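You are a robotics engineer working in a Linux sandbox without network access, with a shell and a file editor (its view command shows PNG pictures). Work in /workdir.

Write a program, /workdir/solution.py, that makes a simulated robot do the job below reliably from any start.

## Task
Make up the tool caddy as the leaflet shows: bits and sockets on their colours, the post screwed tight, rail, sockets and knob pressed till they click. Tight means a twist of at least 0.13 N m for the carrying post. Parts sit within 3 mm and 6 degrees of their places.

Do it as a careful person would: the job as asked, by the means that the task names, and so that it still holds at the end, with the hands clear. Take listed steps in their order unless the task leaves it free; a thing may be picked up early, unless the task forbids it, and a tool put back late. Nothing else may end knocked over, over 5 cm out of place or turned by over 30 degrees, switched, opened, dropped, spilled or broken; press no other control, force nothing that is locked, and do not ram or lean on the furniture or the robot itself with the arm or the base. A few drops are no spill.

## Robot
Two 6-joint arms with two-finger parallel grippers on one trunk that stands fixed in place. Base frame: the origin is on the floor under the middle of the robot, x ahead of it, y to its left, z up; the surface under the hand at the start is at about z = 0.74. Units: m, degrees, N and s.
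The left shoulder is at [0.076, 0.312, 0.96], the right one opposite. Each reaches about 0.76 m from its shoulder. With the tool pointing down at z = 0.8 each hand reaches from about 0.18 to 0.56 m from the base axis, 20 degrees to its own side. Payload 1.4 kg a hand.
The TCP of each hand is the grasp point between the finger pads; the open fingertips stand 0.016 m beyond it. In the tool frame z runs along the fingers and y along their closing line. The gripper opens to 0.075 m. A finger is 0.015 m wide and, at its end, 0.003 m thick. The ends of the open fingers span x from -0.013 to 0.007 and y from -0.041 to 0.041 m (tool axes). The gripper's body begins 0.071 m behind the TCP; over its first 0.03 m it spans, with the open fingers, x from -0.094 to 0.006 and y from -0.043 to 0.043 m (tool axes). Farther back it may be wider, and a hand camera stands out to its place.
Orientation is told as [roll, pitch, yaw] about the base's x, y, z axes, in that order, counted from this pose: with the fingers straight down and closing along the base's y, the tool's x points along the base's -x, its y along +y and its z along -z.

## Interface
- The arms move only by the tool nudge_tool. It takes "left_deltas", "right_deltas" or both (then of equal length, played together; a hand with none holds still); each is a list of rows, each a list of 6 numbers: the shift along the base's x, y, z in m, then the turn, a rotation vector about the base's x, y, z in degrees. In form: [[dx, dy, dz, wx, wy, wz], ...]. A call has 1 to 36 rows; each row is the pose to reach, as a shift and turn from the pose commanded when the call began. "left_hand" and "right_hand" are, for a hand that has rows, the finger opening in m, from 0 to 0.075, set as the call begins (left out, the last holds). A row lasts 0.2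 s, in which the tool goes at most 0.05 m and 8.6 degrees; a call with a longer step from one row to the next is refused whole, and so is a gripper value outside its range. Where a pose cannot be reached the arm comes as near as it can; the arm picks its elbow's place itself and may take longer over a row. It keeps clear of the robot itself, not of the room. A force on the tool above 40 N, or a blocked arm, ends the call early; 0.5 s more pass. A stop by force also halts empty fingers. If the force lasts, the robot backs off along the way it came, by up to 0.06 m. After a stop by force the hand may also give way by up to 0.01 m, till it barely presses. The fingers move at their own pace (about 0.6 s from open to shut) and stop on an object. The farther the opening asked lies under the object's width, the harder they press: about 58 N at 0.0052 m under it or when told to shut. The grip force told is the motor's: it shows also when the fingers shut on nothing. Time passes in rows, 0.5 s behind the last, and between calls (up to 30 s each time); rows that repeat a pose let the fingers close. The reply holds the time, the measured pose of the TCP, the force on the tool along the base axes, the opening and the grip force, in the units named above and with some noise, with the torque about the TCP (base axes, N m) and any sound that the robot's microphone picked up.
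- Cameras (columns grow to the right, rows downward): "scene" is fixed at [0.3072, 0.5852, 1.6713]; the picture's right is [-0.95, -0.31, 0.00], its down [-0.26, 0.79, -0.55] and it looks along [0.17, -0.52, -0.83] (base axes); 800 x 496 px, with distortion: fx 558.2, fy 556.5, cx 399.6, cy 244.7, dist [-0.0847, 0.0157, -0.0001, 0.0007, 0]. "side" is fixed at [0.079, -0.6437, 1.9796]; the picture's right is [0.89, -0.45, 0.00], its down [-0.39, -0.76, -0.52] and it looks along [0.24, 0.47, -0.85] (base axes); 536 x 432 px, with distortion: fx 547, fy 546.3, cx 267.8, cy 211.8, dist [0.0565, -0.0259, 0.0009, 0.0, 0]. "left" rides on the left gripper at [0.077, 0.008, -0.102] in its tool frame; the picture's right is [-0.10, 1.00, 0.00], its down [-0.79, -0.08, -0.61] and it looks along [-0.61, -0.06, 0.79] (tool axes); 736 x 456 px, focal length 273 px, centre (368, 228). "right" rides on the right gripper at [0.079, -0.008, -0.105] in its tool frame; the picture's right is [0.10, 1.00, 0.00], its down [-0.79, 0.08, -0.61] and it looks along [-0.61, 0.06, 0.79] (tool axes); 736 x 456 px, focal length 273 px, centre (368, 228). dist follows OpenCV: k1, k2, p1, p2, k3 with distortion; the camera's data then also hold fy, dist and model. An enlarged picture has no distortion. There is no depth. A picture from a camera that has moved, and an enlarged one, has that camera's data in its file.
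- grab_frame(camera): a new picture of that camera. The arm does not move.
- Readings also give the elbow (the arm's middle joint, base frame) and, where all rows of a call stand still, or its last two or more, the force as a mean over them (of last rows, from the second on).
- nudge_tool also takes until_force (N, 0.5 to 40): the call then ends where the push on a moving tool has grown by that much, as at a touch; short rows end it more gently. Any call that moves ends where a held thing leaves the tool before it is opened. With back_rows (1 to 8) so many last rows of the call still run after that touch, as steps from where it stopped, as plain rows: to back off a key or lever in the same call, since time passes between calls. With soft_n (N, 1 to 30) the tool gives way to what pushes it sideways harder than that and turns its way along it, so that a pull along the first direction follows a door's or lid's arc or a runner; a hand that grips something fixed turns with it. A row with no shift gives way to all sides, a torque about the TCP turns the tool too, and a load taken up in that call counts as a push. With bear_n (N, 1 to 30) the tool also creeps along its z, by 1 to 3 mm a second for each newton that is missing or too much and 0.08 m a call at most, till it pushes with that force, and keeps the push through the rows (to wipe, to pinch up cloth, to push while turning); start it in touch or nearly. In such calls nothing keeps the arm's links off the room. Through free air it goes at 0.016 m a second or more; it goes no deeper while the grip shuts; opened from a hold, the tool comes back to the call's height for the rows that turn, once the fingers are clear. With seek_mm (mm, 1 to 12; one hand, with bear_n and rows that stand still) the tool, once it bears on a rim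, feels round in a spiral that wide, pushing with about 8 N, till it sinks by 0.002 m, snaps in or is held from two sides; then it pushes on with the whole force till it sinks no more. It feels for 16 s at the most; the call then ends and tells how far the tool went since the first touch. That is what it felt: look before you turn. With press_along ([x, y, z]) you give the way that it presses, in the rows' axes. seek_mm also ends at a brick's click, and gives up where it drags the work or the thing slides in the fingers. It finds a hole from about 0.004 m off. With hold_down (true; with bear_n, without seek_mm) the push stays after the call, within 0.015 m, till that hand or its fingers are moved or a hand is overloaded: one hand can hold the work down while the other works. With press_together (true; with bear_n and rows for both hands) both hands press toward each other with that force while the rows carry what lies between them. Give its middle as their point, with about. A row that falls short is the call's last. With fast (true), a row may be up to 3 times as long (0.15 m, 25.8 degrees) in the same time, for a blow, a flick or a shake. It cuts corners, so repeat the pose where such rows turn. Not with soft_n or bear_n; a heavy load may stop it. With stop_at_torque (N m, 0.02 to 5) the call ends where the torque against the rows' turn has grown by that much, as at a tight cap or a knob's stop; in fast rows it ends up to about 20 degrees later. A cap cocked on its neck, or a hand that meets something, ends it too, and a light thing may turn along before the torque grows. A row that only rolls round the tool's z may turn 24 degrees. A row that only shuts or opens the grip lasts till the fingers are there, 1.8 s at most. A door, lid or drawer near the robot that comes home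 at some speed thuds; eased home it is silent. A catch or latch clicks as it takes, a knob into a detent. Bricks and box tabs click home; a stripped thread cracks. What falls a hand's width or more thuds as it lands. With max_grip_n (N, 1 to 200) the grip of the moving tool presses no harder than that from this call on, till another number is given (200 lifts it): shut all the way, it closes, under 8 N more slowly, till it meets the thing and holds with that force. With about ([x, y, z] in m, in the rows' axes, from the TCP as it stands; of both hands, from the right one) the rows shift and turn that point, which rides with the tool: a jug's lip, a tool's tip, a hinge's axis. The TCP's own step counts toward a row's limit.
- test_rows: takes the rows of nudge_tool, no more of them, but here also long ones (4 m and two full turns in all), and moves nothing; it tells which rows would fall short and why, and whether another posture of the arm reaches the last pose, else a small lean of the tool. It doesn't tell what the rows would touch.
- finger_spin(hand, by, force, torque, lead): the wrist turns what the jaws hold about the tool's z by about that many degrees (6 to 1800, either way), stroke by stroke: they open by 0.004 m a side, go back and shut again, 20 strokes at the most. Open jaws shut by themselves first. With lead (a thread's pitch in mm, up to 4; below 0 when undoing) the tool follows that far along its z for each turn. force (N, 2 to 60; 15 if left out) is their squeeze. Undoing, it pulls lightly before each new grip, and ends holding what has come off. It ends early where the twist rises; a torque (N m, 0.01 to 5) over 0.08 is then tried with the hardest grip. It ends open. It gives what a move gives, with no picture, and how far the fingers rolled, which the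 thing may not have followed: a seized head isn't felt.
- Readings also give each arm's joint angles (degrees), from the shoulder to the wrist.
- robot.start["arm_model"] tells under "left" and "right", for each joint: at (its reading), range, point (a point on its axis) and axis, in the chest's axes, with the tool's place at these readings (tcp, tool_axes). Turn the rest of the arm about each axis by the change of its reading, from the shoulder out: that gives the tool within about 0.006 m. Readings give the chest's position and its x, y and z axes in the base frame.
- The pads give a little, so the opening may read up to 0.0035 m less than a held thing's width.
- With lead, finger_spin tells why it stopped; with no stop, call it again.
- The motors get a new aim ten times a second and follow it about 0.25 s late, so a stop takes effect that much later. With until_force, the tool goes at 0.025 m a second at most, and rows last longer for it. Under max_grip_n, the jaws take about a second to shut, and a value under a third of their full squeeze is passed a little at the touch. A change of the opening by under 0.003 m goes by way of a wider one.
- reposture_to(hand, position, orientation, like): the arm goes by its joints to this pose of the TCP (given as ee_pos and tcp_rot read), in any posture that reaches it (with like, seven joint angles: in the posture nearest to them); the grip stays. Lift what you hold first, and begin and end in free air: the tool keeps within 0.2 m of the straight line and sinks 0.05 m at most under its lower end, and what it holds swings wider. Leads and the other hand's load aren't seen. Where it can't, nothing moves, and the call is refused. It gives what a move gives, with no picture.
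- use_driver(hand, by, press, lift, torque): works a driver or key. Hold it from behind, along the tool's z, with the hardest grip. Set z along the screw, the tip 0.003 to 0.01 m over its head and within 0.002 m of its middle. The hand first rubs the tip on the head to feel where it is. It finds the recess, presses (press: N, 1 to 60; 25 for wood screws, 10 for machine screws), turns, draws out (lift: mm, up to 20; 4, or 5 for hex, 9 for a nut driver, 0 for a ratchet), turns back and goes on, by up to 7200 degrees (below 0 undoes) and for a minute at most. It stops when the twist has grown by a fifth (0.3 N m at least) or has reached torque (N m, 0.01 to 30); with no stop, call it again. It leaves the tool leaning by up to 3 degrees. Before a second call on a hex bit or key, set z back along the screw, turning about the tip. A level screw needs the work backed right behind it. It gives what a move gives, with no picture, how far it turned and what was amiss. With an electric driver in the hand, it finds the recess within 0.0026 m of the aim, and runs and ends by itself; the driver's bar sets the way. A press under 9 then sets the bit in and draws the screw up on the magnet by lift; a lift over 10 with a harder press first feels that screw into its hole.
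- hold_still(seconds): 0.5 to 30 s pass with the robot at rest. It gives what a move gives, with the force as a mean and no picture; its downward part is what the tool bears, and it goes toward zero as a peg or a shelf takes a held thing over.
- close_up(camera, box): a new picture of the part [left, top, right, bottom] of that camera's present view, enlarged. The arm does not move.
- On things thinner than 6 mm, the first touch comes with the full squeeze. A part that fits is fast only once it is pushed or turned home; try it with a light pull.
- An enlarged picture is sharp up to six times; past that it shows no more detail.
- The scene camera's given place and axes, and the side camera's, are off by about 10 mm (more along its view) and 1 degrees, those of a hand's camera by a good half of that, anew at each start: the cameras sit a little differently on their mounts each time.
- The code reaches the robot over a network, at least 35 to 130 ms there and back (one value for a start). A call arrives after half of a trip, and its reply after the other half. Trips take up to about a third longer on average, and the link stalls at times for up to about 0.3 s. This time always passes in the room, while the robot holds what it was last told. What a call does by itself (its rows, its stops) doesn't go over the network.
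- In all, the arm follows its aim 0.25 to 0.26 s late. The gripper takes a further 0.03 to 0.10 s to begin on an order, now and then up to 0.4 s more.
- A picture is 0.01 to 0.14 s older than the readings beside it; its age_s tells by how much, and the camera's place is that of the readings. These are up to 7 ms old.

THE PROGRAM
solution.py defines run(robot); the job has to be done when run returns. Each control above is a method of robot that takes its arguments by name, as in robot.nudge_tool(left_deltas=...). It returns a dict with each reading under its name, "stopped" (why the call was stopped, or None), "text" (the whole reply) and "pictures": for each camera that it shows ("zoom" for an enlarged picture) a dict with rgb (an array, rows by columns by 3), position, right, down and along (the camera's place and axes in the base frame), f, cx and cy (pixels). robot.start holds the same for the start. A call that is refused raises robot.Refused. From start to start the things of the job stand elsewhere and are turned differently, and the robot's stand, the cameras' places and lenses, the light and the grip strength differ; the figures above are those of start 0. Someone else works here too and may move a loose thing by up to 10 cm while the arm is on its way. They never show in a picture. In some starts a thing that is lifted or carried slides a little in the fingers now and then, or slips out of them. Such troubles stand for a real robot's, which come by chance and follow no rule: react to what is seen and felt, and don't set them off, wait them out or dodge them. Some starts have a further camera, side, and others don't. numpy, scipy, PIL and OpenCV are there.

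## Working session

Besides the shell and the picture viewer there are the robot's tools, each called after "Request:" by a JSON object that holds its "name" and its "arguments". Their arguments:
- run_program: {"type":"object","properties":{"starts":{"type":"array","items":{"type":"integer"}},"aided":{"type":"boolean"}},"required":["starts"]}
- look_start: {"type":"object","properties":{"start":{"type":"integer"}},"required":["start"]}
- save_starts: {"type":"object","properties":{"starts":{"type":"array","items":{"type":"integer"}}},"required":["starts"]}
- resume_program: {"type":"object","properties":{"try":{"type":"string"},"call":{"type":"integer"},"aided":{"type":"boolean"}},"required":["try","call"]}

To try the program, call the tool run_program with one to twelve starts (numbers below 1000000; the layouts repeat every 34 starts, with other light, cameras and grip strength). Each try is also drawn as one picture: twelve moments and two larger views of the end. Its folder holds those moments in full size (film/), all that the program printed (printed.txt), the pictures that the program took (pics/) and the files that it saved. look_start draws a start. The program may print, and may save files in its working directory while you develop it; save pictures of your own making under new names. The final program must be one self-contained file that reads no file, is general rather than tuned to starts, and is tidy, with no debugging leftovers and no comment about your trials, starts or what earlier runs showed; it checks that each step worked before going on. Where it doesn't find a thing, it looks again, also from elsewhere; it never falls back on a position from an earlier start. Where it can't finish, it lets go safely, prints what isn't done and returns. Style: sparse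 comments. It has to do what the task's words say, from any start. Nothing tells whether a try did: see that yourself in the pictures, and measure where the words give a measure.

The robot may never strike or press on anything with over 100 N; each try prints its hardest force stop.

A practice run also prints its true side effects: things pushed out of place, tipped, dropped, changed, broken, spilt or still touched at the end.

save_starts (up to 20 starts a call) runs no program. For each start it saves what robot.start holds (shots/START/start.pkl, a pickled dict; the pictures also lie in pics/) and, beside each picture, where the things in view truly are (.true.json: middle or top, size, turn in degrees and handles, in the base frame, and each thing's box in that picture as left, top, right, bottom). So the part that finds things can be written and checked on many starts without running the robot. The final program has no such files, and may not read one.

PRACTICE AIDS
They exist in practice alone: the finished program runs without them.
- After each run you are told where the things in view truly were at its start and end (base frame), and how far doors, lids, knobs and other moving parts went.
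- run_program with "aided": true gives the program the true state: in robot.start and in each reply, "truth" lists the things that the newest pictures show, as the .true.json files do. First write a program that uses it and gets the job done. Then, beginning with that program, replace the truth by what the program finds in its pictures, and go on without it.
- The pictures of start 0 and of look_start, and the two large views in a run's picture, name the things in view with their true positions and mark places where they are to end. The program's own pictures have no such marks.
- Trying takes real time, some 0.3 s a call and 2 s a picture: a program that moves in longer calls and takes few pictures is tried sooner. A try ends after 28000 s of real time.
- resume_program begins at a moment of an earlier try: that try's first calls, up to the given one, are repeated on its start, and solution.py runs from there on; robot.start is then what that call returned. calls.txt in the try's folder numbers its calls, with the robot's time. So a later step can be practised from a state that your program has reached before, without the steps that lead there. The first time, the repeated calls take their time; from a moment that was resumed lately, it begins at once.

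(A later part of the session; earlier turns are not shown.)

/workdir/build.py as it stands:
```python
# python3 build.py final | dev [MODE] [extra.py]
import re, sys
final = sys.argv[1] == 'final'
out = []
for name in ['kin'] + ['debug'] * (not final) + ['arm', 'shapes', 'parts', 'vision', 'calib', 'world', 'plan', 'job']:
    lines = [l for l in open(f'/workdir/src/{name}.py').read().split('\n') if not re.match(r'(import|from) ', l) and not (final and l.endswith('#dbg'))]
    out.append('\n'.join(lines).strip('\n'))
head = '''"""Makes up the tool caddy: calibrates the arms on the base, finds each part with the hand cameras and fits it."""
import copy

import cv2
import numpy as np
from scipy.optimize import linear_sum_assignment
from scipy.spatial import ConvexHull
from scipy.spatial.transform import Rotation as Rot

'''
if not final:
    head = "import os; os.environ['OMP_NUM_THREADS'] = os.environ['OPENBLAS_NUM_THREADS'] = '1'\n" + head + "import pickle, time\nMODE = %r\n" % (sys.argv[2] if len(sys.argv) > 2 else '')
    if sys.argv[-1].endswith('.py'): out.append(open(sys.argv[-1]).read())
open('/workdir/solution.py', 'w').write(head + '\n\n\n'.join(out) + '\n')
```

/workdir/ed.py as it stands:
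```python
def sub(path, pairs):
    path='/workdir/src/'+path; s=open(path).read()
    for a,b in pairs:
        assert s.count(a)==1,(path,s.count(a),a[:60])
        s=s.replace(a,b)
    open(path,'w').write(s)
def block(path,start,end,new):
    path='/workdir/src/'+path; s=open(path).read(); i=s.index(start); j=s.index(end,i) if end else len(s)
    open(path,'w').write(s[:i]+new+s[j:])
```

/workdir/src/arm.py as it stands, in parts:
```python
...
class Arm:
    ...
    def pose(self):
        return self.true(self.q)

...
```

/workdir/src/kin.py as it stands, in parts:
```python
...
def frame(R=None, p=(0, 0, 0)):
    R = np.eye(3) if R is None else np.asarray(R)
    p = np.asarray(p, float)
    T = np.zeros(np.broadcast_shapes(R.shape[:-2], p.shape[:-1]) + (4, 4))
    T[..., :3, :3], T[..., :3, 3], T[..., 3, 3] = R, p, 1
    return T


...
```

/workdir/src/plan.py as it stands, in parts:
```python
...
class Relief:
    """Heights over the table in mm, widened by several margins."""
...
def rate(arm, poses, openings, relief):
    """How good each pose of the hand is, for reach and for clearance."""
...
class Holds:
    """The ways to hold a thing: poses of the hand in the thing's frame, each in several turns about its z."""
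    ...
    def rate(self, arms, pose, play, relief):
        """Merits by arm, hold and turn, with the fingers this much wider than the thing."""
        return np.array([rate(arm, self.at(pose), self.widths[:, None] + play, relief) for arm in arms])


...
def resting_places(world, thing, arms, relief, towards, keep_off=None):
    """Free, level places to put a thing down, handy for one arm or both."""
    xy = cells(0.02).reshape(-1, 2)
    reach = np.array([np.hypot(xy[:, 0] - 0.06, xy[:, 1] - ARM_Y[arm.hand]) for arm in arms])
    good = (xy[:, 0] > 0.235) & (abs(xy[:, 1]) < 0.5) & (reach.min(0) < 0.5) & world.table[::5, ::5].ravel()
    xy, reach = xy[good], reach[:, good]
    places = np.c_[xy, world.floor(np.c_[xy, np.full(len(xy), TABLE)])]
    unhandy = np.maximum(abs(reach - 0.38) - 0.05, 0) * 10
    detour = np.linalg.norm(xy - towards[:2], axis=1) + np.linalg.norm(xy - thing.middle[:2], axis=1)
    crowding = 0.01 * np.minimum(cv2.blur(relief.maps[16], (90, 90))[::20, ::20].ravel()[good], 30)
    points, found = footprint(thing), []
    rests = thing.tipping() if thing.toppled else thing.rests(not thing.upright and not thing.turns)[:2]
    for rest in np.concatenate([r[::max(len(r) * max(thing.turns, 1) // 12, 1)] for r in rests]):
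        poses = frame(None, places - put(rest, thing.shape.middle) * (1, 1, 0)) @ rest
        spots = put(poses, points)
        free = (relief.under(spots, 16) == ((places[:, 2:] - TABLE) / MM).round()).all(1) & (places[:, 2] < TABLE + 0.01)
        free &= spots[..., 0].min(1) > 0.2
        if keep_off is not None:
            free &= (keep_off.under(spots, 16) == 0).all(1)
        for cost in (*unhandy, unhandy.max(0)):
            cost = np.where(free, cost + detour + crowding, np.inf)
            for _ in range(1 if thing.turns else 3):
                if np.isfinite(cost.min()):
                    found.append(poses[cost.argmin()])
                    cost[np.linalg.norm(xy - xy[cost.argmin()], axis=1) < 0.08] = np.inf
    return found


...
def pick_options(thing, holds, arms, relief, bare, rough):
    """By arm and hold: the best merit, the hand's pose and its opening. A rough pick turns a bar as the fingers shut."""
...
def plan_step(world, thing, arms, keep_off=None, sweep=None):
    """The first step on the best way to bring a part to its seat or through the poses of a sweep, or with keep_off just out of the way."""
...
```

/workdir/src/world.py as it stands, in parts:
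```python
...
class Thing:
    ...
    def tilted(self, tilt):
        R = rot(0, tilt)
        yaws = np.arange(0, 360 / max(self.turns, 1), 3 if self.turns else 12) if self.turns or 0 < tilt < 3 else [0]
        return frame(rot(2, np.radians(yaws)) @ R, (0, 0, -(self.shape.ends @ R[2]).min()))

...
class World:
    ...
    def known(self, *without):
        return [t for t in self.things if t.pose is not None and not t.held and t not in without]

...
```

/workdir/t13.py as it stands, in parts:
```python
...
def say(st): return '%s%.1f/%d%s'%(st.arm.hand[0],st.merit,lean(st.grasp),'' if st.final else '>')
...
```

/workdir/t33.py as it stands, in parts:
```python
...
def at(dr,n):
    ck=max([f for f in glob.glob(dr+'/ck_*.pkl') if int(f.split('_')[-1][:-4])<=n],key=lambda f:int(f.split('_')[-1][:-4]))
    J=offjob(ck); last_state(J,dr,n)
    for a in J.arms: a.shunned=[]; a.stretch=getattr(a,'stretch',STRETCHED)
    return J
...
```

```bash
cd /workdir/src; cat world.py
```

```text
import copy
import cv2
import numpy as np
from scipy.optimize import linear_sum_assignment
from kin import *
from vision import *
from calib import *
from debug import *

AREA = np.array([[0.1, -0.8], [1.0, 0.8]])
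HOLES = np.array([(x, y, 0) for x in (-54, -18, 18, 54) for y in (-22.5, 22.5)]) * MM
POST_FLANK = [(z, 9) for z in (24, 32, 40, 48, 56)] + [(z, 11.3) for z in (66, 75, 84)]


class Thing:
    """Turns tells how many ways round it looks the same about its z; 0 for a turned body."""

    def __init__(self, name, solids, keys=(), turns=1, grips=()):
        self.name, self.shape, self.keys, self.turns = name, Shape(solids), [NAMES.index(k) for k in keys], turns
        self.brim = BRIMS.get(name, self.shape.hi[2] / MM) - 3
        self.pose, self.grips, self.held, self.fitted = None, grips, False, False

    def at(self, pose):
        twin = copy.copy(self)
        twin.pose = pose
        return twin

    @property
    def middle(self):
        return put(self.pose, self.shape.middle)

    @property
    def upright(self):
        return self.pose[2, 2] > 0.94

    @property
    def toppled(self):
        """How far a bar has rolled over about its length, to the quarter turn."""
        roll = np.arctan2(self.pose[2, 1], self.pose[2, 2]) * bool(self.turns)
        return np.round(0.57 * roll) * np.pi / 2

    def rests(self, fallen):
        """The ways it can lie on a level floor."""
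        fallen = fallen and self.name != 'driver'
        tilts = [0] + ([np.pi / 2, np.pi] if fallen else []) + ([-np.pi / 2] if fallen and self.turns else [])
        tilts += [np.radians(55), np.radians(125)] if fallen and self.name == 'knob' else []
        tilts += [np.radians(134), np.radians(-134)] if fallen and self.name == 'rail' else []
        return [self.tilted(tilt) for tilt in tilts]

    def tilted(self, tilt):
        R = rot(0, tilt)
        yaws = np.arange(0, 360 / max(self.turns, 1), 3 if self.turns else 12) if self.turns or 0 < tilt < 3 else [0]
        return frame(rot(2, np.radians(yaws)) @ R, (0, 0, -(self.shape.ends @ R[2]).min()))

    def tipping(self):
        """The ways to let go of a toppled bar so that it falls a quarter turn back."""
        _, width, height = np.ptp(self.shape.solids[0] @ rot(0, self.toppled).T, axis=0)
        back = min(np.arctan2(width, height) + 0.35, 1.06)
        return [raised(self.tilted(side * (abs(self.toppled) - back)), 0.008 * (back > 0.8)) for side in (1, -1)]


class Part(Thing):
    """Its seat is given on the base. It stands depth mm over the seat when it misses, and rest mm, give or take play, when it is in.
    Bias allows for the give of the fingers, along the hand's heading."""

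    def __init__(self, name, solids, keys, turns, grips, seat, depth, snaps=False, carrier=None, rest=0, play=3, bias=0):
        super().__init__(name, solids, keys, turns, grips)
        self.seat, self.depth, self.rest = frame(None, np.add(seat, (0, 0, DECK)) * MM), depth, rest
        self.snaps, self.carrier, self.bias, self.play = snaps, carrier, bias, 1.5 if snaps else play
        self.fast = self.handled = False
        self.last, self.origin, self.searches, self.refuted = None, None, 0, []

    @property
    def done(self):
        return self.fast if self.name == 'post' else self.fitted

    def lose(self, pose):
        self.pose, self.last, self.searches, self.fitted, self.held = None, pose, 0, False, False


def in_range(points):
    x, y = points[..., 0], points[..., 1]
    return (x > 0.19) & (abs(y) < 0.72) & (np.hypot(x - 0.06, abs(y) - 0.3) < 0.8)


def cells(step):
    return np.stack(np.meshgrid(*(np.arange(a, b, step) for a, b in AREA.T), indexing='ij'), -1)


def mosaic(views, z, step):
    """The table as seen from straight above."""
    xy = cells(step)
    points, total, weight = np.dstack([xy, np.full(xy.shape[:2], z)]), 0, 1e-9
    for view in views:
        uv = view.project(points)
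        w = (view.sees(uv) * ((view.eye[2] - z) / ((points - view.eye) ** 2).sum(-1)) ** 4)[..., None]
        total, weight = total + w * view.sample(uv), weight + w
    return total / weight


def oblong(tone, step, half, band, yaws, sides=4, zone=1):
    """Where the tone best steps down across all the sides of an oblong: merit, x, y, yaw."""
    n = int((np.hypot(*half) + 1.5 * band) / step)
    u = np.stack(np.meshgrid(*[np.arange(-n, n + 1) * step] * 2, indexing='ij'), -1)
    best = (-1,)
    for yaw in np.radians(yaws):
        local, merit = u @ rot(2, yaw)[:2, :2], zone
        for axis, sign in ((0, -1), (1, -1), (1, 1), (0, 1))[:sides]:
            out = sign * local[..., axis] - half[axis]
            kernel = -np.sign(out) * (abs(out) < band) * (abs(local[..., 1 - axis]) < half[1 - axis])
            contrast = cv2.filter2D(tone.astype(np.float32), -1, (2 * kernel / abs(kernel).sum()).astype(np.float32))
            merit = merit * np.tanh(np.maximum(contrast, 0.01)) ** (1 / sides)
        at = np.unravel_index(merit.argmax(), merit.shape)
        best = max(best, (merit.max(), *(AREA[0] + step * np.array(at)), yaw))
    return best


def agreed(points, colour, views, most):
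    """Those of the points, some way apart, at which most views show the paint."""
    hits, seen = np.zeros((2, len(points)))
    for view in views if len(points) else ():
        uv = view.project(points)[None]
        hits += view.sees(uv)[0] * likeness(view.sample(uv), colour)[0]
        seen += view.sees(uv)[0]
    kept = []
    for point in points[np.argsort(-hits / (seen + 1.5))]:
        if len(kept) < most and all(np.linalg.norm(point - other) > 0.008 for other in kept):
            kept.append(point)
    return kept


class World:
    def __init__(self):
        self.base = Thing('base', base_solids(), ('yellow', 'green'), grips=BASE_GRIPS)
        self.block, self.leaflet = Thing('block', block_solids(), turns=2), Thing('leaflet', leaflet_solids())
        self.trays = [Thing('tray', tray_solids(), grips=across([-125.7], 0, [23], 4.6, 90)) for _ in range(2)]
        spots = ('yellow', 'orange', 'green')
        self.level = Part('level', level_solids(), ('amber', 'lime'), 2, across((0, -12, 12, -24, 24, -31, 31), 0, (20, 25, 31), 16), (LEVEL_X, POST_Y, 0), 7)
        self.driver = Part('driver', driver_solids(), ('mint',), 1, DRIVER_GRIPS, (0, DRIVER_Y, 0), 12)
        self.post = Part('post', post_solids(), (), 0, around([80], 22.6), (0, POST_Y, 0), 11, rest=4.5)
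        self.knob = Part('knob', knob_solids(), ('brick',), 0, around((23, 31), 38), (0, POST_Y, 90), 10, True, self.post)
        self.rail = Part('rail', rail_solids(), spots, 1, RAIL_GRIPS, (0, RAIL_Y, 0), 8, True)
        self.holder = Part('holder', holder_solids(), spots, 1, HOLDER_GRIPS, (0, HOLDER_Y, 0), 7)
        self.sockets = [Part(c + ' socket', socket_solids(c), (c,), 0, around((21, 27, 32), 2 * SOCKET_R[c]), (x, RAIL_Y, 10), 9, True, self.rail, bias=-0.7)
                        for c, x in SOCKET_X.items()]
        self.bits = [Part(c + ' bit', bit_solids(c), (c,), 0, around([36], 9.3), (x, HOLDER_Y, 4), 16, False, self.holder, play=5.5, bias=0.4)
                     for c, x in BIT_X.items()]
        self.parts = [self.level, self.driver, self.post, self.knob, self.rail, *self.sockets, self.holder, *self.bits]
        self.things = [self.base, self.block, self.leaflet, *self.trays, *self.parts]
        self.table = None

    def known(self, *without):
        return [t for t in self.things if t.pose is not None and not t.held and t not in without]

    def bodies(self, *without):
        return [(t.shape, t.pose) for t in self.known(self.leaflet, *without)]

    def move_base(self, pose):
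        for part in self.parts:
            if part.fitted:
                part.pose = pose @ inv(self.base.pose) @ part.pose
        self.base.pose = pose

    def floor(self, points):
        """The height of what a loose thing would lie on there."""
        z = np.full(len(points), TABLE)
        for thing, top in zip((*self.trays, self.block, self.base, self.rail, self.holder), (4, 4, 17, DECK, DECK + 10, DECK + 20)):
            if thing.pose is not None and (thing.fitted or thing not in self.parts):
                z[(abs(put(inv(thing.pose), points)[:, :2]) < thing.shape.hi[:2]).all(1)] = TABLE + top * MM
        return z

    def best_views(self, thing, pose, views, most=4):
        ranked, others = [], self.bodies(thing)
        points = put(pose, thing.shape.middle + 0.4 * (thing.shape.corners() - thing.shape.middle))
        for view in views:
            uv = view.project(points)
            seen, reach = view.sees(uv), np.linalg.norm(points - view.eye, axis=1)
            if seen.any():
                seen &= view.cast(others, view.rays(uv))[0] > reach
                ranked.append((seen.mean() ** 2 * view.f ** 0.5 / reach.mean(), view))
        return [view for merit, view in sorted(ranked, key=lambda r: -r[0])[:most] if merit > 0]

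    def examine(self, thing, pose, views, doubt=4.0, tilt=1.0, lean=0.0):
        """Fit a thing near a pose; gives how sure the fit is, and the pose."""
        views = self.best_views(thing, pose, views)
        standing = pose[2, 2] > 0.94
        spread = [doubt, doubt, 1.5 * tilt] if standing else [doubt] * 3
        if thing.turns:
            spread += [0.8 * doubt if abs(up) > 0.5 else tilt for up in pose[2, :3]]
        else:
            spread += [0.3 * tilt + lean if standing else 2 * doubt] * 2 + [0]
        found = fit(views, thing.shape, pose, spread, self.bodies(thing), count=140 if thing.turns else 70)
        paint = 0.7 if thing is self.post else colour_score(views, thing.shape, found.pose[None])[0] if views else 0
        return found.support ** 2 * paint ** 0.5, found.pose

    def fit_base(self, view, about=None):
        """The base in one view. Its edges and dots fit in wrong places too, so a weak fit is tried against rivals."""
        base = self.base

        def attempt(pose, doubt):
            others = [(t.shape, pose @ inv(base.pose) @ t.pose if t.fitted else t.pose) for t in self.known(base, self.leaflet)]
            return fit([view], base.shape, pose, [doubt, doubt, 1.2, 0.3, 0.3, doubt / 3], others, about, 200)

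        def worth(found):
            moved = np.linalg.norm((found.pose - base.pose)[:2, 3]) > 0.012
            return found.support - 5 / (found.count + 1) + 0.5 * colour_score([view], base.shape, found.pose[None])[0] - 0.06 * moved

        found = attempt(base.pose, 3)
        if found.support < 0.85:
            log('   base first %.2f' % found.support)  #dbg
            merit, guess = guess_base(view, base, [0])
            rivals = [base.pose @ flat(x * MM, y * MM, 0, 0) for x in (-22, -11, -4, 4, 11, 22) for y in (-10, -3, 3, 10)] + [guess] * int(merit > 0.3)
            found = max([found] + [attempt(pose, 4) for pose in rivals], key=worth)
        return found

    def fit_held(self, view, part, hold):
        """A part in the fingers, where it may have slid down or swung round."""
        pad, others = frame(None, (0, 0, 0.008)), self.bodies()

        def attempt(shift, drop, swing, spread):
            pose = raised(view.tool @ pad @ frame(rot(1, np.radians(swing)), (shift * MM, 0, 0)) @ inv(hold @ pad), -drop * MM)
            return fit([view], part.shape, pose, np.multiply(spread, [1] * 5 + [bool(part.turns)]), others, (hold @ pad)[:3, 3])

        def worth(found):
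            moved = small(inv(view.tool @ pad) @ found.pose @ hold @ pad)
            strain = 7 * np.linalg.norm(moved[:3]) + (0.08 if part.turns else 0.3) * np.linalg.norm(moved[3:])
            return found.support - 10 / (found.count + 1) + 0.3 * colour_score([view], part.shape, found.pose[None])[0] - strain

        found = attempt(0, 0, 0, [1.5, 0.6, 1.2, 0.4, 1.5, 0.5])
        if found.support < 0.82:
            log('   held first %.2f' % found.support)  #dbg
            swings = (0, -10, 10, -22, 22, -36, 36, -52, 52) if part.turns else (0, -8, 8, -20, 20)
            starts = [(0, drop, swing) for drop in (0, 7, 14, 21) for swing in swings] + [(x, z, 0) for x in (-3, 0, 3) for z in (-3, 0, 3)]
            found = max([found] + [attempt(*start, [2, 0.6, 2, 0.4, 3, 0.5]) for start in starts], key=worth)
        if part.name == 'black bit':
            # Between dark fingers its width tells little about how far ahead it is.
            ahead, moved = np.cross(view.tool[:3, 1], (0, 0, 1)), put(found.pose - view.tool @ inv(hold), part.shape.middle)
            found.pose = frame(None, -0.75 * (moved @ ahead) * ahead) @ found.pose
        return found

    def guesses(self, thing, views, fallen):
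        """Poses that would put one of the thing's paints on a patch of that paint."""
        points, _, colours = thing.shape.patches()
        poses = [np.zeros((0, 4, 4))]
        for rest in thing.rests(fallen):
            for key in thing.keys:
                own = points[colours == key]
                anchors = [(x * MM, 0, 0.02) for x in (-92, -78, -60, -3)] if thing is self.driver else [own.mean(0)]
                spots = put(rest, np.array(anchors)).swapaxes(0, 1)
                height = spots[0, 0, 2]
                found = [np.zeros((0, 3))]
                for view in views:
                    uv = view.spots(key)
                    found.append(view.ground(uv, self.floor(view.ground(uv, TABLE + 0.01 + height)) + height))
                found = np.concatenate(found)
                found = found[in_range(found)]
                for shape, pose in self.bodies(thing, self.base, *self.trays):
                    found = found[shape.distance(put(inv(pose), found)) > 0.002]
                found = agreed(found, key, views, 8 if len(rest) > 1 else 60)
                poses += [frame(None, place - spot) @ rest for place in found for spot in spots]
        return np.concatenate(poses)

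    def post_guesses(self, fallen):
        poses, last = [], self.post.last
        for rest in self.post.rests(fallen and last is not None)[:2]:
            xy = cells(0.003 if len(rest) == 1 else 0.006).reshape(-1, 2)
            xy = xy[in_range(xy)]
            if len(rest) > 1:
                xy = xy[np.linalg.norm(xy - last[:2, 3], axis=1) < 0.18]
            places = np.c_[xy, self.floor(np.c_[xy, xy[:, 0] * 0 + TABLE])]
            poses.append((frame(None, places)[:, None] @ rest).reshape(-1, 4, 4))
        return np.concatenate(poses)

    def find(self, thing, views, fallen=False, was=None):
        """Look for a thing all over the table; gives how sure the best find is, and its pose."""
        if thing is self.post:
            poses = self.post_guesses(fallen)
            merit = edge_score(views, POST_FLANK, poses)
        else:
            poses = self.guesses(thing, views, fallen)
            merit = colour_score(views, thing.shape, poses) if len(poses) else np.zeros(0)
        marks = put(poses, np.array([thing.shape.middle, thing.shape.middle + [0, 0, 0.02]] + [[0.02, 0, 0]] * (thing.turns > 0)))
        top, seat = merit.max(initial=0), self.base.pose @ thing.seat
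        likely = [was, thing.origin] + [raised(seat, k * thing.depth * MM) for k in (0, 0.5, 1) if self.lost_at_seat(thing)]
        tries = [(pose, 1) for pose in likely if pose is not None]
        least, novelty = len(tries) + 5 + 5 * fallen + 3 * (thing is self.driver), 1.0 * (merit > max(0.4 * top, 0.05))
        while len(tries) < least + 12 and novelty.any():
            k = (merit * novelty).argmax()
            tries.append((poses[k], (merit[k] / top) ** 0.3))
            gaps = np.linalg.norm(marks - marks[k], axis=-1)
            novelty[(gaps[:, 0] < 0.02) & (abs(poses[:, 2, 2] - poses[k, 2, 2]) < 0.1)] *= 0.85 if fallen else 1
            novelty[gaps.max(1) < (0.012 if thing.shape.radius > 0.035 else 0.007)] = 0
        best = (0, None)
        for n, (pose, weight) in enumerate(tries):
            if n >= least and best[0] > 0.4:
                break
            sure, pose = self.examine(thing, pose, views)
            sure *= weight * 0.7 ** sum(np.linalg.norm(put(pose - other, thing.shape.middle)) < 0.012 for other in thing.refuted[1:])
            sure *= 1 if pose[2, 2] > 0.94 else 0.7 if pose[2, 2] < -0.94 else 0.8
            if thing.last is not None:
                sure *= np.interp(np.linalg.norm((pose - thing.last)[:2, 3]), (0.13, 0.3), (1, 0.5))
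            if sure > best[0] and not self.overlaps(thing, pose):
                best = sure, pose
        return best

    def lost_at_seat(self, part):
        return part.last is not None and bool(np.linalg.norm((part.last - self.base.pose @ part.seat)[:2, 3]) < 0.04)

    def overlaps(self, thing, pose):
        points = put(pose, thing.shape.patches()[0])
        return any((shape.distance(put(inv(at), points)) < -0.0025).mean() > 0.1 for shape, at in self.bodies(thing, *self.mates(thing)))

    def mates(self, part):
        """The things that a part may stand in."""
        return [part.carrier] * self.lost_at_seat(part) + [self.block] * (part in self.bits)

    def map_table(self, views):
        """The bare wood, the trays, the bit block and the leaflet."""
        step = 0.004
        picture = mosaic(views, TABLE + 0.008, step)
        warmth = 5 * (picture[..., 0] - picture[..., 2]) / (picture.sum(-1) + 1)
        places = np.dstack([cells(step), np.full(warmth.shape, TABLE)]).reshape(-1, 3)
        self.table = warmth > 0.3
        for thing in (*self.trays, self.block):
            thing.pose = None

        def cold():
            taken = (self.floor(places).reshape(warmth.shape) > TABLE) | (picture.sum(-1) < 5)
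            return -np.where(taken, np.median(warmth[self.table]), warmth)

        def within(middle, half):
            return (abs(cells(step) - middle) < half).all(-1)

        for tray in self.trays:
            merit, x, y, yaw = oblong(cold(), step, (0.128, 0.118), 0.014, range(-16, 17, 4), 4, within((0.55, 0), (0.22, 0.5)))
            log('tray %.2f' % merit)  #dbg
            if merit > 0.15:
                tray.pose = fit(views, tray.shape, flat(x, y, TABLE, yaw), [4, 4, 0, 0, 0, 1.5], count=60).pose
        merit, x, y, yaw = oblong(cold(), step, (0.03, 0.22), 0.035, range(-20, 21, 4), 3, within((0.8, 0), (0.22, 0.36)))
        log('leaflet %.2f' % merit)  #dbg
        self.leaflet.pose = flat(x, y, TABLE, yaw) @ frame(None, (-0.03, 0, 0)) if merit > 0.12 else None
        in_tray = abs(self.floor(places) - TABLE - 0.004).reshape(warmth.shape) < MM
        merit, x, y, yaw = oblong(warmth * in_tray, step, (0.07, 0.037), 0.01, range(0, 180, 6))
        log('block %.2f' % merit)  #dbg
        if merit > 0.2:
            self.block.pose = self.examine(self.block, flat(x, y, TABLE + 0.004, yaw), views, tilt=0.1)[1]

    def find_bits(self, bits, views):
        """Tell which bit stands in which hole of the block."""
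        poses = flat(*self.block.pose[:2, 3], TABLE + 0.004, yaw_of(self.block.pose)) @ frame(None, HOLES)
        views = self.best_views(self.block, self.block.pose, views, 6)
        merit = np.array([colour_score(views, bit.shape, poses) for bit in bits])
        log('bits', merit.max(1).round(2), np.sort(merit, 1)[:, -2].round(2))  #dbg
        for i, k in zip(*linear_sum_assignment(-np.log(merit + 0.05))):
            if merit[i, k] > 0.1 and all(np.linalg.norm((poses[k] - other)[:3, 3]) > 0.008 for other in bits[i].refuted[1:]):
                bits[i].pose = poses[k]

    def take_stock(self, views):
        """Find all that is loose; a thing that these views miss is left where it was last seen."""
        loose = [part for part in (self.holder, self.rail, self.driver, self.level, self.knob, *self.sockets, self.post, *self.bits)
                 if not part.fitted and not part.held]
        before = [part.pose for part in loose]
        for part in loose:
            part.pose = None
        self.map_table(views)
        bits = [bit for bit in self.bits if not bit.handled]
        if bits and self.block.pose is not None:
            self.find_bits(bits, views)
        for part, was in zip(loose, before):
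            if part.pose is None:
                sure, pose = self.find(part, views, part.handled or part.searches > 0, was)
                moved = sure > 0.2 and was is not None and np.linalg.norm((pose - was)[:3, 3]) > 0.012
                part.pose = pose if sure > (0.42 if moved else 0.2) else was
                log('found', part.name, '%.2f' % sure, '' if pose is None else pose[:3, 2:].T.round(3).ravel())  #dbg
            part.searches += part.pose is None
            part.fitted = part.handled and self.at_seat(part, part.pose)
        if self.leaflet.pose is not None:
            points = np.concatenate([put(inv(self.leaflet.pose) @ thing.pose, thing.shape.corners()) for thing in self.known(self.leaflet)])
            overlap = points[abs(points[:, 1]) < 0.24, 0].max(initial=-1) + 0.02
            self.leaflet.pose = self.leaflet.pose @ frame(None, (np.clip(overlap, 0, 0.08), 0, 0))

    def at_seat(self, part, pose):
        if pose is None:
            return False
        off = inv(self.base.pose @ part.seat) @ pose
        turned = abs(wrap(yaw_of(off) * part.turns)) / max(part.turns, 1)
        slack = 1.5 * (part in self.bits or part is self.driver)
        return np.hypot(*off[:2, 3]) / MM < 4 + slack and -7 < off[2, 3] / MM < 3 + slack + part.rest and off[2, 2] > np.cos(0.1) and turned < 0.1
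```

```bash
cd /workdir; cat > t74.py <<'E'
from t33 import *
J=at('runs/047_start180',420); W,arms=J.world,J.arms
for p,ph in [(W.rail,90),(W.rail,-90),(W.rail,134),(W.level,90),(W.level,180),(W.holder,-90),(W.holder,180)]:
    keep=p.pose; kf=p.fitted; p.fitted=False
    if p is not W.rail: W.rail.pose=None
    if ph: p.pose=frame(None,(.5,-.23,.744))@p.tilted(np.radians(ph))[3]
    t0=time.time(); s=plan_step(W,p,arms); print(p.name,ph,np.degrees(p.toppled),s and (say(s),s.width,s.target[:3,3].round(3),s.target[2,:3].round(2),(s.target@s.hold)[2].round(3)),round(time.time()-t0)); p.pose=keep; p.fitted=kf
E
python3 t74.py 2>&1 | tail -20; cat src/arm.py
```

```text
rail 90 90.0 ('r-5.8/7>', np.float64(0.01), array([ 0.32 , -0.393,  0.748]), array([0.  , 0.74, 0.68]), array([-0.102, -0.678, -0.728,  0.767])) 0
rail -90 -90.0 ('r-5.8/7>', np.float64(0.01), array([ 0.377, -0.426,  0.748]), array([ 0.  , -0.74,  0.68]), array([-0.102,  0.678, -0.728,  0.767])) 0
rail 134 90.0 ('r-10.0/32>', np.float64(0.01), array([ 0.32 , -0.393,  0.748]), array([0.  , 0.74, 0.68]), array([-0.102, -0.678, -0.728,  0.767])) 0
level 90 90.0 None 0
level 180 180.0 ('r-6.1/7>', np.float64(0.016), array([ 0.248, -0.025,  0.766]), array([ 0.  , -0.83, -0.56]), array([-0.078,  0.83 , -0.553,  0.771])) 0
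holder -90 -90.0 ('r-5.4/7>', np.float64(0.02), array([ 0.397, -0.444,  0.754]), array([ 0.  , -0.5 ,  0.86]), array([-0.07 ,  0.865, -0.497,  0.773])) 0
holder 180 180.0 ('r-5.5/7>', np.float64(0.024), array([ 0.396, -0.448,  0.768]), array([ 0.  , -0.87, -0.49]), array([-0.068,  0.872, -0.484,  0.772])) 0
import numpy as np
from kin import *
from debug import *

STIFFNESS = np.array([75, 75, 75, 13, 13, 13])
# The corners of the hand's camera and body that come nearest to the robot's stand.
BULK = np.array([(x, side * y, z) for x, y, z in ((102, 24, -95), (102, 24, -128), (6, 44, -68), (-94, 44, -68), (0, 44, -250), (-85, 44, -250))
                 for side in (-1, 1)]) / 1000
# An arm's errors: joint offsets, twist of the camera's mount, joint sag under load, twist of the trunk.
SAG = np.r_[np.zeros(12), np.radians([0, 0.04, 0.01, 0.5, 1.2, 0]), np.zeros(6)]


def load_torques(hand, q):
    """Roughly what gravity asks of each joint."""
    (shoulder, elbow, knuckle, wrist), axes, tool = links(hand, q)
    masses = [(1.4, (shoulder + elbow) / 2), (1.0, (elbow + knuckle) / 2), (0.45, knuckle), (0.4, wrist),
              (0.7, wrist + 0.06 * tool[..., :3, 2])]
    torques = np.zeros(np.shape(q))
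    for joint, at, axis, first in ((1, shoulder, axes[0][..., 1], 0), (2, elbow, axes[0][..., 1], 1),
                                   (3, knuckle, axes[0][..., 1], 2), (4, wrist, axes[3][..., 0], 4)):
        lever = sum(m * (place - at) for m, place in masses[first:])
        torques[..., joint] = 9.81 * (lever[..., 0] * axis[..., 1] - lever[..., 1] * axis[..., 0])
    return torques


def camera_pose(picture):
    axes = np.array([picture['right'], picture['down'], picture['along']]).T
    return frame(Rot.from_matrix(axes).as_matrix(), picture['position'])


class Trouble(Exception):
    """A step did not go as planned."""


class Arm:
    """One arm, moved in true coordinates through a model of its errors."""

    def __init__(self, robot, hand):
        self.robot, self.hand = robot, hand
        self.errors, self.clicks, self.grasp = SAG.copy(), 0, None
        self.bound_for, self.shunned, self.stretch = None, [], STRETCHED
        # Where the fingers are seen to meet, along their closing line.
        self.tip, self.tips_seen = np.eye(4), [0.0]
        self.note(robot.start)
        self.order = self.q
        picture = robot.start['pictures'][hand]
        self.mount = inv(forward(hand, self.q)) @ camera_pose(picture)
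        self.lens, self.gains = (picture['f'], np.array([picture['cx'], picture['cy']])), np.ones(3)

    def true(self, q, errors=None):
        e = self.errors if errors is None else errors
        return twist(e[18:]) @ forward(self.hand, q + e[:6] + e[12:18] * load_torques(self.hand, q)) @ self.tip

    def camera(self, q, errors=None):
        e = self.errors if errors is None else errors
        return self.true(q, e) @ inv(self.tip) @ self.mount @ twist(e[6:12])

    def joints(self, pose, stretch=0):
        e = self.errors
        bent = solve(self.hand, inv(twist(e[18:])) @ pose @ inv(self.tip), np.maximum(stretch, self.stretch))[0] - e[:6]
        q = bent - e[12:18] * load_torques(self.hand, bent)
        return bent - e[12:18] * load_torques(self.hand, q)

    def room(self, poses):
        """How far the joints stay from their limits at these poses, and the hand from the robot's stand."""
        poses = inv(twist(self.errors[18:])) @ poses
        q, room = solve(self.hand, poses, self.stretch)
        q = q - self.errors[:6]
        x, y, z = np.moveaxis(put(poses, BULK), -1, 0)
        gap = np.minimum(np.hypot(np.maximum(x - 0.16, 0), np.maximum(z - 0.85, 0)),
                         np.hypot(np.hypot(x - 0.06, y - ARM_Y[self.hand]), np.maximum(z - 1, 0)) - 0.07)
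        return np.min([room, q[..., 2] - BEND - self.stretch, np.minimum(q - Q_LO, Q_HI - q).min(-1), 10 * (gap.min(-1) - 0.018)], 0)

    def column(self, pose, z):
        """Joint angles from a pose up to a height, with the elbow eased on the way."""
        rises = np.linspace(0, max(z - pose[2, 3], 0), 7)
        return self.joints(frame(None, rises[:, None] * (0, 0, 1)) @ pose, np.interp(rises, (0, 0.04), (0, EASY)))

    def motor(self, poses):
        """The frames of the wrist's motor, which does not roll with the hand."""
        return poses @ frame(DOWN @ rot(2, -self.joints(poses)[..., 5]), -TOOL)

    @property
    def pose(self):
        return self.true(self.q)

    def note(self, reply):
        self.q, self.reply = read_joints(reply, self.hand), reply
        self.opening, self.torque = reply[self.hand + '_opening'], reply[self.hand + '_wrist_torque'][2]
        heard = ' '.join(line for line in reply['text'].split('\n') if line.startswith('heard'))
        self.clicks += heard.count('snap') + heard.count('click') - heard.count('pop')

    def play(self, path, opening=None, may_stop=False, **options):
        """Send rows that take the command through these joint angles; tells why they stopped, if they did."""
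        start, poses = forward(self.hand, self.order), forward(self.hand, path)
        rows = np.c_[poses[:, :3, 3] - start[:3, 3], np.degrees(turn_of(poses[:, :3, :3] @ start[:3, :3].T))]
        if opening is not None:
            options[self.hand + '_hand'] = float(np.clip(opening, 0, 0.075))
        try:
            self.note(self.robot.nudge_tool(**{self.hand + '_deltas': rows.round(7).tolist()}, **options))
        except self.robot.Refused as refusal:
            raise Trouble(str(refusal))
        self.order, stopped = path[-1], self.reply['stopped']
        dropped = 'left the tool' in (stopped or '')
        if stopped or 'out of reach' in self.reply['text']:
            log('stop', (stopped or 'out of reach')[:90])  #dbg
            if stopped and not (may_stop or dropped) and path[:, 2].min() + 0.05 < self.q[2] < BEND + EASY:
                self.stretch = max(self.stretch, self.q[2] - BEND + 0.03)
                log('stretch', self.stretch)  #dbg
            self.relax()
        if self.grasp and (dropped or self.opening < self.grasp.opening - 0.005):
            self.grasp.lost(self.pose)
            self.grasp = None
            raise Trouble('it slipped out of the fingers')
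        if stopped and not may_stop:
            raise Trouble(stopped)
        return stopped

    def relax(self):
        """Set the command to where the arm is; after a stop it is otherwise unknown."""
        self.order, reply = self.q, self.reply
        try:
            self.note(self.robot.reposture_to(hand=self.hand, position=list(reply[self.hand + '_ee_pos']),
                                              orientation=list(reply[self.hand + '_tcp_rot']), like=list(reply[self.hand + '_joint angles'])))
        except self.robot.Refused as refusal:
            print(refusal)
        log('relax', sh(inv(self.true(self.order)) @ self.pose), self.reply['stopped'])  #dbg

    def follow(self, corners, speed=1.0, opening=None, rest=0, **options):
        """Take the command through these joint angles, easing in and out."""
        corners = np.vstack([self.order, corners])
        dense = np.concatenate([np.linspace(a, b, 12, endpoint=False) for a, b in zip(corners, corners[1:])] + [corners[-1:]])
        poses = forward(self.hand, dense)
        shift = np.linalg.norm(np.diff(poses[:, :3, 3], axis=0), axis=1)
        swing = np.linalg.norm(turn_of(poses[1:, :3, :3] @ np.swapaxes(poses[:-1, :3, :3], 1, 2)), axis=1)
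        cost = np.r_[0, np.cumsum(np.maximum(shift / 0.04, swing / np.radians(7)) / speed + 1e-9)]
        n = int(np.ceil(cost[-1] + 1)) if cost[-1] > 0.3 else 1
        steps = np.minimum(np.minimum(np.arange(n) + 0.6, np.arange(n)[::-1] + 0.4), 1)
        at = np.cumsum(steps) / steps.sum() * cost[-1]
        path = np.array([np.interp(at, cost, column) for column in dense.T]).T
        path = np.vstack([path] + [path[-1]] * max(rest, speed > 1))
        for part in np.array_split(path, int(max(np.ceil(len(path) / 36), np.ceil(swing.sum() / 2.7)))):
            stopped = self.play(part, opening, **options, **({'fast': True} if speed > 1 else {}))
            if stopped:
                return stopped

    def line(self, goal, speed=1.0, opening=None, **options):
        return self.follow(self.joints(between(self.true(self.order), goal, 6)), speed, opening, **options)

    def rise(self, height, speed=0.6):
        self.line(raised(self.true(self.order), height), speed)

    def grip(self, opening):
        self.play(self.order[None], opening, may_stop=True)

    def miss(self, goal):
        return np.r_[goal[:3, 3] - self.pose[:3, 3], turn_of(goal[:3, :3] @ self.pose[:3, :3].T)]

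    def expect(self, q):
        if np.linalg.norm(self.miss(self.true(q))[:3]) > 0.035:
            log('short', self.miss(self.true(q)))  #dbg
            self.relax()
            raise Trouble('the arm does not get there')

    def settle(self, goal, speed=0.3, near=0.0006, tries=7):
        """Move the command on till, in spite of friction, the readings agree with a pose; gives how far off it stays."""
        target = self.joints(goal)
        for k in range(tries):
            gain = 0.8 if k else 1
            order = self.order + gain * (target - self.q)
            if gain * np.linalg.norm(self.miss(goal) * (1, 1, 0.6, 0.04, 0.04, 0.06)) < near * (0.6 + k / 5):
                break
            if k and np.linalg.norm((self.true(order) - goal)[:3, 3]) > 0.017:
                break
            self.follow([order], speed)
            if 'leant' in self.reply['text']:
                raise Trouble('the arm touches something')
        log('   settle', k, (self.miss(goal)[:3] * 1e3).round(1), 'lead', ((self.true(self.order) - self.pose)[:3, 3] * 1e3).round(1))  #dbg
        return np.linalg.norm(self.miss(goal)[:3])

    def push(self, poses, forces, lead, speed=0.15, **options):
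        """Go through poses with the command ahead by lead, and wind up the soft joints to push with each force."""
        return self.follow(self.joints(poses) + lead + forces @ jacobian(self.hand, self.q)[:3] / STIFFNESS, speed, **options)
```

```bash
cd /workdir; cat > t74.py <<'E'
from t33 import *
import plan
J=at('runs/047_start180',420); W,arms=J.world,J.arms
W.rail.pose=None
p=W.level; p.fitted=False
print([ (s.min(0)*1e3).round(1).tolist()+(s.max(0)*1e3).round(1).tolist() for s in p.shape.solids])
for ph in (90,-90):
  for xy in [(.5,-.23,.744),(.35,-.42,.74)]:
    p.pose=frame(None,xy)@p.tilted(np.radians(ph))[3]
    relief, bare = Relief(W.known()), Relief(W.known(p)); h=Holds(p)
    o=pick_options(p,h,arms,relief,bare,False); print(ph,xy,o[0].max(1), h.widths[0], (p.pose@h.poses[3])[:3,3])
    pl=resting_places(W,p,arms,bare,p.middle); print(len(pl), np.array([h.rate(arms,q,.016,bare) for q in pl]).max() if pl else None)
E
python3 t74.py 2>&1 | tail -20
```

```text
[[-37.5, -8.0, 0.0, 37.5, 8.0, 22.0], [-15.0, -5.5, 22.0, 15.0, 5.5, 22.1], [-13.5, -4.3, 22.0, 13.5, 4.3, 22.2], [-15.0, -8.1, 6.0, 15.0, 8.1, 16.0], [-12.0, -8.2, 8.0, 12.0, 8.2, 14.0]]
90 (0.5, -0.23, 0.744) [-1000.        -0.4028] 0.022 [ 0.5017 -0.2409  0.7682]
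36 -2.493284482445922
90 (0.35, -0.42, 0.74) [-1000.       -0.426] 0.022 [ 0.3517 -0.4309  0.7642]
36 -2.520456156617449
-90 (0.5, -0.23, 0.744) [-1000.        -0.4005] 0.022 [ 0.4983 -0.2191  0.7682]
36 -2.493284482445922
-90 (0.35, -0.42, 0.74) [-1000.        -0.4233] 0.022 [ 0.3483 -0.4091  0.7642]
36 -2.520456156617449
```

```bash
cd /workdir; cat >> t74.py <<'E'
    M=np.array([h.rate(arms,q,.016,bare) for q in pl]); print(M.max((0,3))[1].round(1)); print(o[0][1].round(1))
    s=plan_step(W,p,arms); print(s and say(s), s and s.final)
E
python3 t74.py 2>&1 | tail -24
```

```text
 -1000.  -1000.  -1000. ]
r-6.6/15> False
-90 (0.5, -0.23, 0.744) [-1000.        -0.4005] 0.022 [ 0.4983 -0.2191  0.7682]
36 -2.493284482445922
[-1000.     -3.4    -3.3    -2.5    -2.5    -3.4    -3.5 -1000.  -1000.  -1000.  -1000.  -1000.  -1000.  -1000.  -1000.  -1000.     -5.4    -6.1 -1000.  -1000.  -1000.
 -1000.  -1000.     -3.4    -3.4    -2.5    -2.5    -3.7    -3.5 -1000.  -1000.  -1000.  -1000.  -1000.  -1000.  -1000.  -1000.  -1000.     -5.8    -6.  -1000.  -1000.
 -1000.  -1000.  -1000.     -3.4    -3.3    -2.5    -2.5    -3.4    -3.5 -1000.  -1000.  -1000.  -1000.  -1000.  -1000.  -1000.  -1000.     -5.3    -3.4    -4.3 -1000.
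 -1000.  -1000.  -1000. ]
[-1000.  -1000.  -1000.     -0.6    -0.4    -0.6    -0.8    -1.     -1.3    -1.6    -1.9 -1000.  -1000.  -1000.  -1000.  -1000.  -1000.  -1000.  -1000.  -1000.  -1000.
 -1000.  -1000.  -1000.  -1000.     -0.4    -0.4    -0.6    -0.8    -1.     -1.3    -1.6    -1.9 -1000.  -1000.  -1000.  -1000.  -1000.  -1000.  -1000.  -1000.  -1000.
 -1000.  -1000.  -1000.  -1000.  -1000.     -0.8    -0.4    -0.6    -0.8    -1.     -1.3    -1.6    -1.9 -1000.  -1000.  -1000.  -1000.  -1000.  -1000.  -1000.  -1000.
 -1000.  -1000.  -1000. ]
None None
-90 (0.35, -0.42, 0.74) [-1000.        -0.4233] 0.022 [ 0.3483 -0.4091  0.7642]
36 -2.520456156617449
[-1000.     -4.1    -4.3    -2.6    -2.7    -4.2    -4.3 -1000.  -1000.  -1000.  -1000.  -1000.     -4.1 -1000.     -5.3    -3.3    -3.4    -3.5 -1000.  -1000.  -1000.
 -1000.  -1000.     -4.2    -4.2    -2.6    -3.  -1000.     -4.3 -1000.  -1000.  -1000.  -1000.  -1000.     -4.  -1000.     -5.3    -3.3    -3.4    -3.5 -1000.  -1000.
 -1000.  -1000.  -1000.     -3.9 -1000.     -2.6    -2.5    -4.     -4.3 -1000.  -1000.  -1000.  -1000.  -1000.     -4.3 -1000.     -5.3    -3.3    -3.4    -3.5 -1000.
 -1000.  -1000.  -1000. ]
[   -1.9    -0.6    -0.5    -0.4    -0.5    -0.6    -0.8    -1.2    -1.7    -2.2    -2.6 -1000.  -1000.  -1000.  -1000.  -1000.  -1000.  -1000.  -1000.  -1000.  -1000.
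 -1000.     -1.8    -0.6    -0.5    -0.4    -0.5    -0.6    -1.     -1.6    -2.     -2.5    -2.9 -1000.  -1000.  -1000.  -1000.  -1000.  -1000.  -1000.  -1000.  -1000.
 -1000.  -1000.     -2.     -0.6    -0.5    -0.4    -0.5    -0.6    -0.8    -1.     -1.4    -1.9    -2.2 -1000.  -1000.  -1000.  -1000.  -1000.  -1000.  -1000.  -1000.
 -1000.  -1000.  -1000. ]
r-5.4/0> False
```

```bash
cd /workdir; python3 - <<'E'
from ed import *
sub('plan.py',[("range(1 if thing.turns else 3)","range(1 if thing.turns and not thing.toppled else 3)")])
E
cat > t74.py <<'E'
from t33 import *
J=at('runs/047_start180',420); W,arms=J.world,J.arms
for p,ph in [(W.rail,90),(W.level,90),(W.level,-90),(W.level,180),(W.holder,-90),(W.holder,180)]:
    keep=p.pose; kf=p.fitted; p.fitted=False
    if p is not W.rail: W.rail.pose=None
    if ph: p.pose=frame(None,(.5,-.23,.744))@p.tilted(np.radians(ph))[3]
    t0=time.time(); s=plan_step(W,p,arms); print(p.name,ph,np.degrees(p.toppled),s and (say(s),s.target[:3,3].round(3)),round(time.time()-t0)); p.pose=keep; p.fitted=kf
E
python3 t74.py 2>&1 | tail; grep -n "Holds(\|\.toppled\|\.upright" src/*.py | grep -v "^src/plan.py.*thing\." 
```

```text
rail 90 90.0 ('r-5.8/7>', array([ 0.32 , -0.393,  0.748])) 1
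level 90 90.0 ('r-6.7/15>', array([ 0.397, -0.415,  0.751])) 0
level -90 -90.0 ('r-5.5/7>', array([ 0.377, -0.405,  0.751])) 0
level 180 180.0 ('r-5.1/7>', array([ 0.375, -0.408,  0.766])) 0
holder -90 -90.0 ('r-5.4/7>', array([ 0.397, -0.444,  0.754])) 1
holder 180 180.0 ('r-5.5/7>', array([ 0.396, -0.448,  0.768])) 1
src/job.py:335:        if part in self.world.sockets and not part.upright:
src/job.py:359:        turned = yaw_of(thing.pose @ inv(was)) if thing.turns or not thing.upright else 0
src/plan.py:230:    relief, spins = Relief(world.known()), Holds(thing).spins
src/plan.py:245:    points, holds = put(part.pose, footprint(part)), Holds(part)
src/plan.py:264:    holds, picks, points, relief = Holds(holder), Holds(part), footprint(holder), Relief(world.known(holder, part))
src/plan.py:288:    poses = Holds(world.post).at(world.base.pose @ world.post.seat)[LEANS.index(0)]
src/plan.py:295:    holds, k, room = Holds(world.post), LEANS.index(0), turning_room(world, arms)
src/plan.py:323:    holds, options = Holds(base), []
src/plan.py:355:        target, holds = tray.pose @ frame(None, (-0.037, 0, 0)), Holds(tray)
src/world.py:57:        _, width, height = np.ptp(self.shape.solids[0] @ rot(0, self.toppled).T, axis=0)
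src/world.py:59:        return [raised(self.tilted(side * (abs(self.toppled) - back)), 0.008 * (back > 0.8)) for side in (1, -1)]
```

```bash
cd /workdir; python3 - <<'E'
from ed import *
sub('world.py',[("""        roll = np.arctan2(self.pose[2, 1], self.pose[2, 2]) * bool(self.turns)
""","""        roll = np.arctan2(*self.pose[2, 1:3]) if self.turns and self.pose is not None else 0
""")])
E
python3 t74.py | tail -2; python3 build.py dev '' x24.py
```

```text
holder -90 -90.0 ('r-5.4/7>', array([ 0.397, -0.444,  0.754])) 1
holder 180 180.0 ('r-5.5/7>', array([ 0.396, -0.448,  0.768])) 1
```

Request:
{"name": "run_program", "arguments": {"starts": [176,181], "aided": true}}

```text
start 176: the program ran to its end; ended at 535 s after 376 calls; force stops 2, the hardest at 40 N; side effects: none; picture: runs/048_start176/film.png
truly, at the start (base frame, m): caddy base middle [0.339, -0.029, 0.757], turned -15.0 degrees; bit holder middle [0.569, 0.279, 0.754], turned -79.0 degrees; red ringed bit middle [0.461, 0.218, 0.769], turned -91.0 degrees; orange ringed bit middle [0.507, 0.253, 0.769], turned -91.0 degrees; yellow ringed bit middle [0.463, 0.326, 0.769], turned -91.0 degrees; green ringed bit middle [0.507, 0.289, 0.769], turned -91.0 degrees; blue ringed bit middle [0.506, 0.217, 0.769], turned -91.0 degrees; purple ringed bit middle [0.462, 0.29, 0.769], turned -91.0 degrees; white ringed bit middle [0.508, 0.325, 0.769], turned -91.0 degrees; black ringed bit middle [0.462, 0.254, 0.769], turned -91.0 degrees; pocket level middle [0.576, 0.039, 0.751], turned -93.0 degrees; bit driver middle [0.58, -0.434, 0.756], turned -78.0 degrees; socket rail middle [0.518, -0.219, 0.753], turned 0.0 degrees; red ringed socket middle [0.605, -0.072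, 0.754], turned -163.0 degrees; orange ringed socket middle [0.542, -0.33, 0.758], turned -13.0 degrees; yellow ringed socket middle [0.555, -0.049, 0.754], turned -50.0 degrees
truly, at the end (base frame, m): caddy base middle [0.373, -0.029, 0.757], turned -18.0 degrees; bit holder middle [0.354, -0.088, 0.766], turned -19.0 degrees; red ringed bit middle [0.463, 0.218, 0.769], turned -92.0 degrees; orange ringed bit middle [0.509, 0.253, 0.769], turned -92.0 degrees; yellow ringed bit middle [0.466, 0.326, 0.769], turned -92.0 degrees; green ringed bit middle [0.51, 0.289, 0.769], turned -92.0 degrees; blue ringed bit middle [0.508, 0.217, 0.769], turned -92.0 degrees; purple ringed bit middle [0.465, 0.29, 0.769], turned -92.0 degrees; white ringed bit middle [0.511, 0.324, 0.769], turned -92.0 degrees; black ringed bit middle [0.464, 0.254, 0.769], turned -92.0 degrees; pocket level middle [0.315, 0.021, 0.767], turned -19.0 degrees; bit driver middle [0.58, -0.434, 0.753], turned -78.0 degrees; socket rail middle [0.369, -0.042, 0.766], turned -18.0 degrees; red ringed socket middle [0.605, -0.072, 0.754], turned -163.0 degrees; orange ringed socket middle [0.537, -0.329, 0.758], turned -13.0 degrees; yellow ringed socket middle [0.555, -0.049, 0.754], turned -50.0 degrees
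level: stopped in row 14 (left hand): the force on the tool passed its limit at 40 N (the readings are from after the stop); the commanded pose is now the measured one
rail: the arm touches something
rail: the arm touches something
holder: the arm touches something
holder: stopped in row 13 (left hand): the force on the tool passed its limit at 40 N (the readings are from after the stop); the commanded pose is now the measured one

start 181: the program ran to its end; ended at 702 s after 537 calls; force stops 0; side effects: caddy holder is still touched; picture: runs/048_start181/film.png
truly, at the start (base frame, m): caddy base middle [0.513, -0.117, 0.757], turned -92.0 degrees; bit holder middle [0.579, 0.148, 0.754], turned 113.0 degrees; red ringed bit middle [0.433, 0.11, 0.769], turned -90.0 degrees; orange ringed bit middle [0.478, 0.146, 0.769], turned -90.0 degrees; yellow ringed bit middle [0.433, 0.218, 0.769], turned -90.0 degrees; green ringed bit middle [0.478, 0.182, 0.769], turned -90.0 degrees; blue ringed bit middle [0.478, 0.11, 0.769], turned -90.0 degrees; purple ringed bit middle [0.433, 0.182, 0.769], turned -90.0 degrees; white ringed bit middle [0.478, 0.218, 0.769], turned -90.0 degrees; black ringed bit middle [0.433, 0.146, 0.769], turned -90.0 degrees; pocket level middle [0.709, 0.102, 0.751], turned -35.0 degrees; bit driver middle [0.419, -0.592, 0.753], turned -99.0 degrees; socket rail middle [0.518, -0.319, 0.753], turned 0.0 degrees; red ringed socket middle [0.56, -0.412, 0.758], turned -165.0 degrees; orange ringed socket middle [0.289, -0.443, 0.754], turned -36.0 degrees; yellow ringed socket middle [0.724, -0.469, 0.754], turned 41.0 degrees
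truly, at the end (base frame, m): caddy base middle [0.443, -0.111, 0.757], turned -92.0 degrees; bit holder middle [0.282, 0.442, 0.947], turned -146.0 degrees; red ringed bit middle [0.433, 0.11, 0.769], turned -90.0 degrees; orange ringed bit middle [0.478, 0.146, 0.769], turned -90.0 degrees; yellow ringed bit middle [0.433, 0.218, 0.769], turned -90.0 degrees; green ringed bit middle [0.478, 0.182, 0.769], turned -90.0 degrees; blue ringed bit middle [0.478, 0.11, 0.769], turned -90.0 degrees; purple ringed bit middle [0.433, 0.182, 0.769], turned -90.0 degrees; white ringed bit middle [0.478, 0.218, 0.769], turned -90.0 degrees; black ringed bit middle [0.433, 0.146, 0.769], turned -90.0 degrees; pocket level middle [0.29, 0.441, 0.751], turned 33.0 degrees; bit driver middle [0.419, -0.592, 0.753], turned -99.0 degrees; socket rail middle [0.429, -0.11, 0.766], turned -91.0 degrees; red ringed socket middle [0.56, -0.412, 0.758], turned -165.0 degrees; orange ringed socket middle [0.289, -0.443, 0.754], turned -36.0 degrees; yellow ringed socket middle [0.724, -0.469, 0.754], turned 41.0 degrees
it found no way there; nothing moved
it found no way there; nothing moved
rail: the arm does not get there
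holder: stopped in row 3 (left hand): the arm was blocked (forearm on something outside); the commanded pose is now the measured one
```

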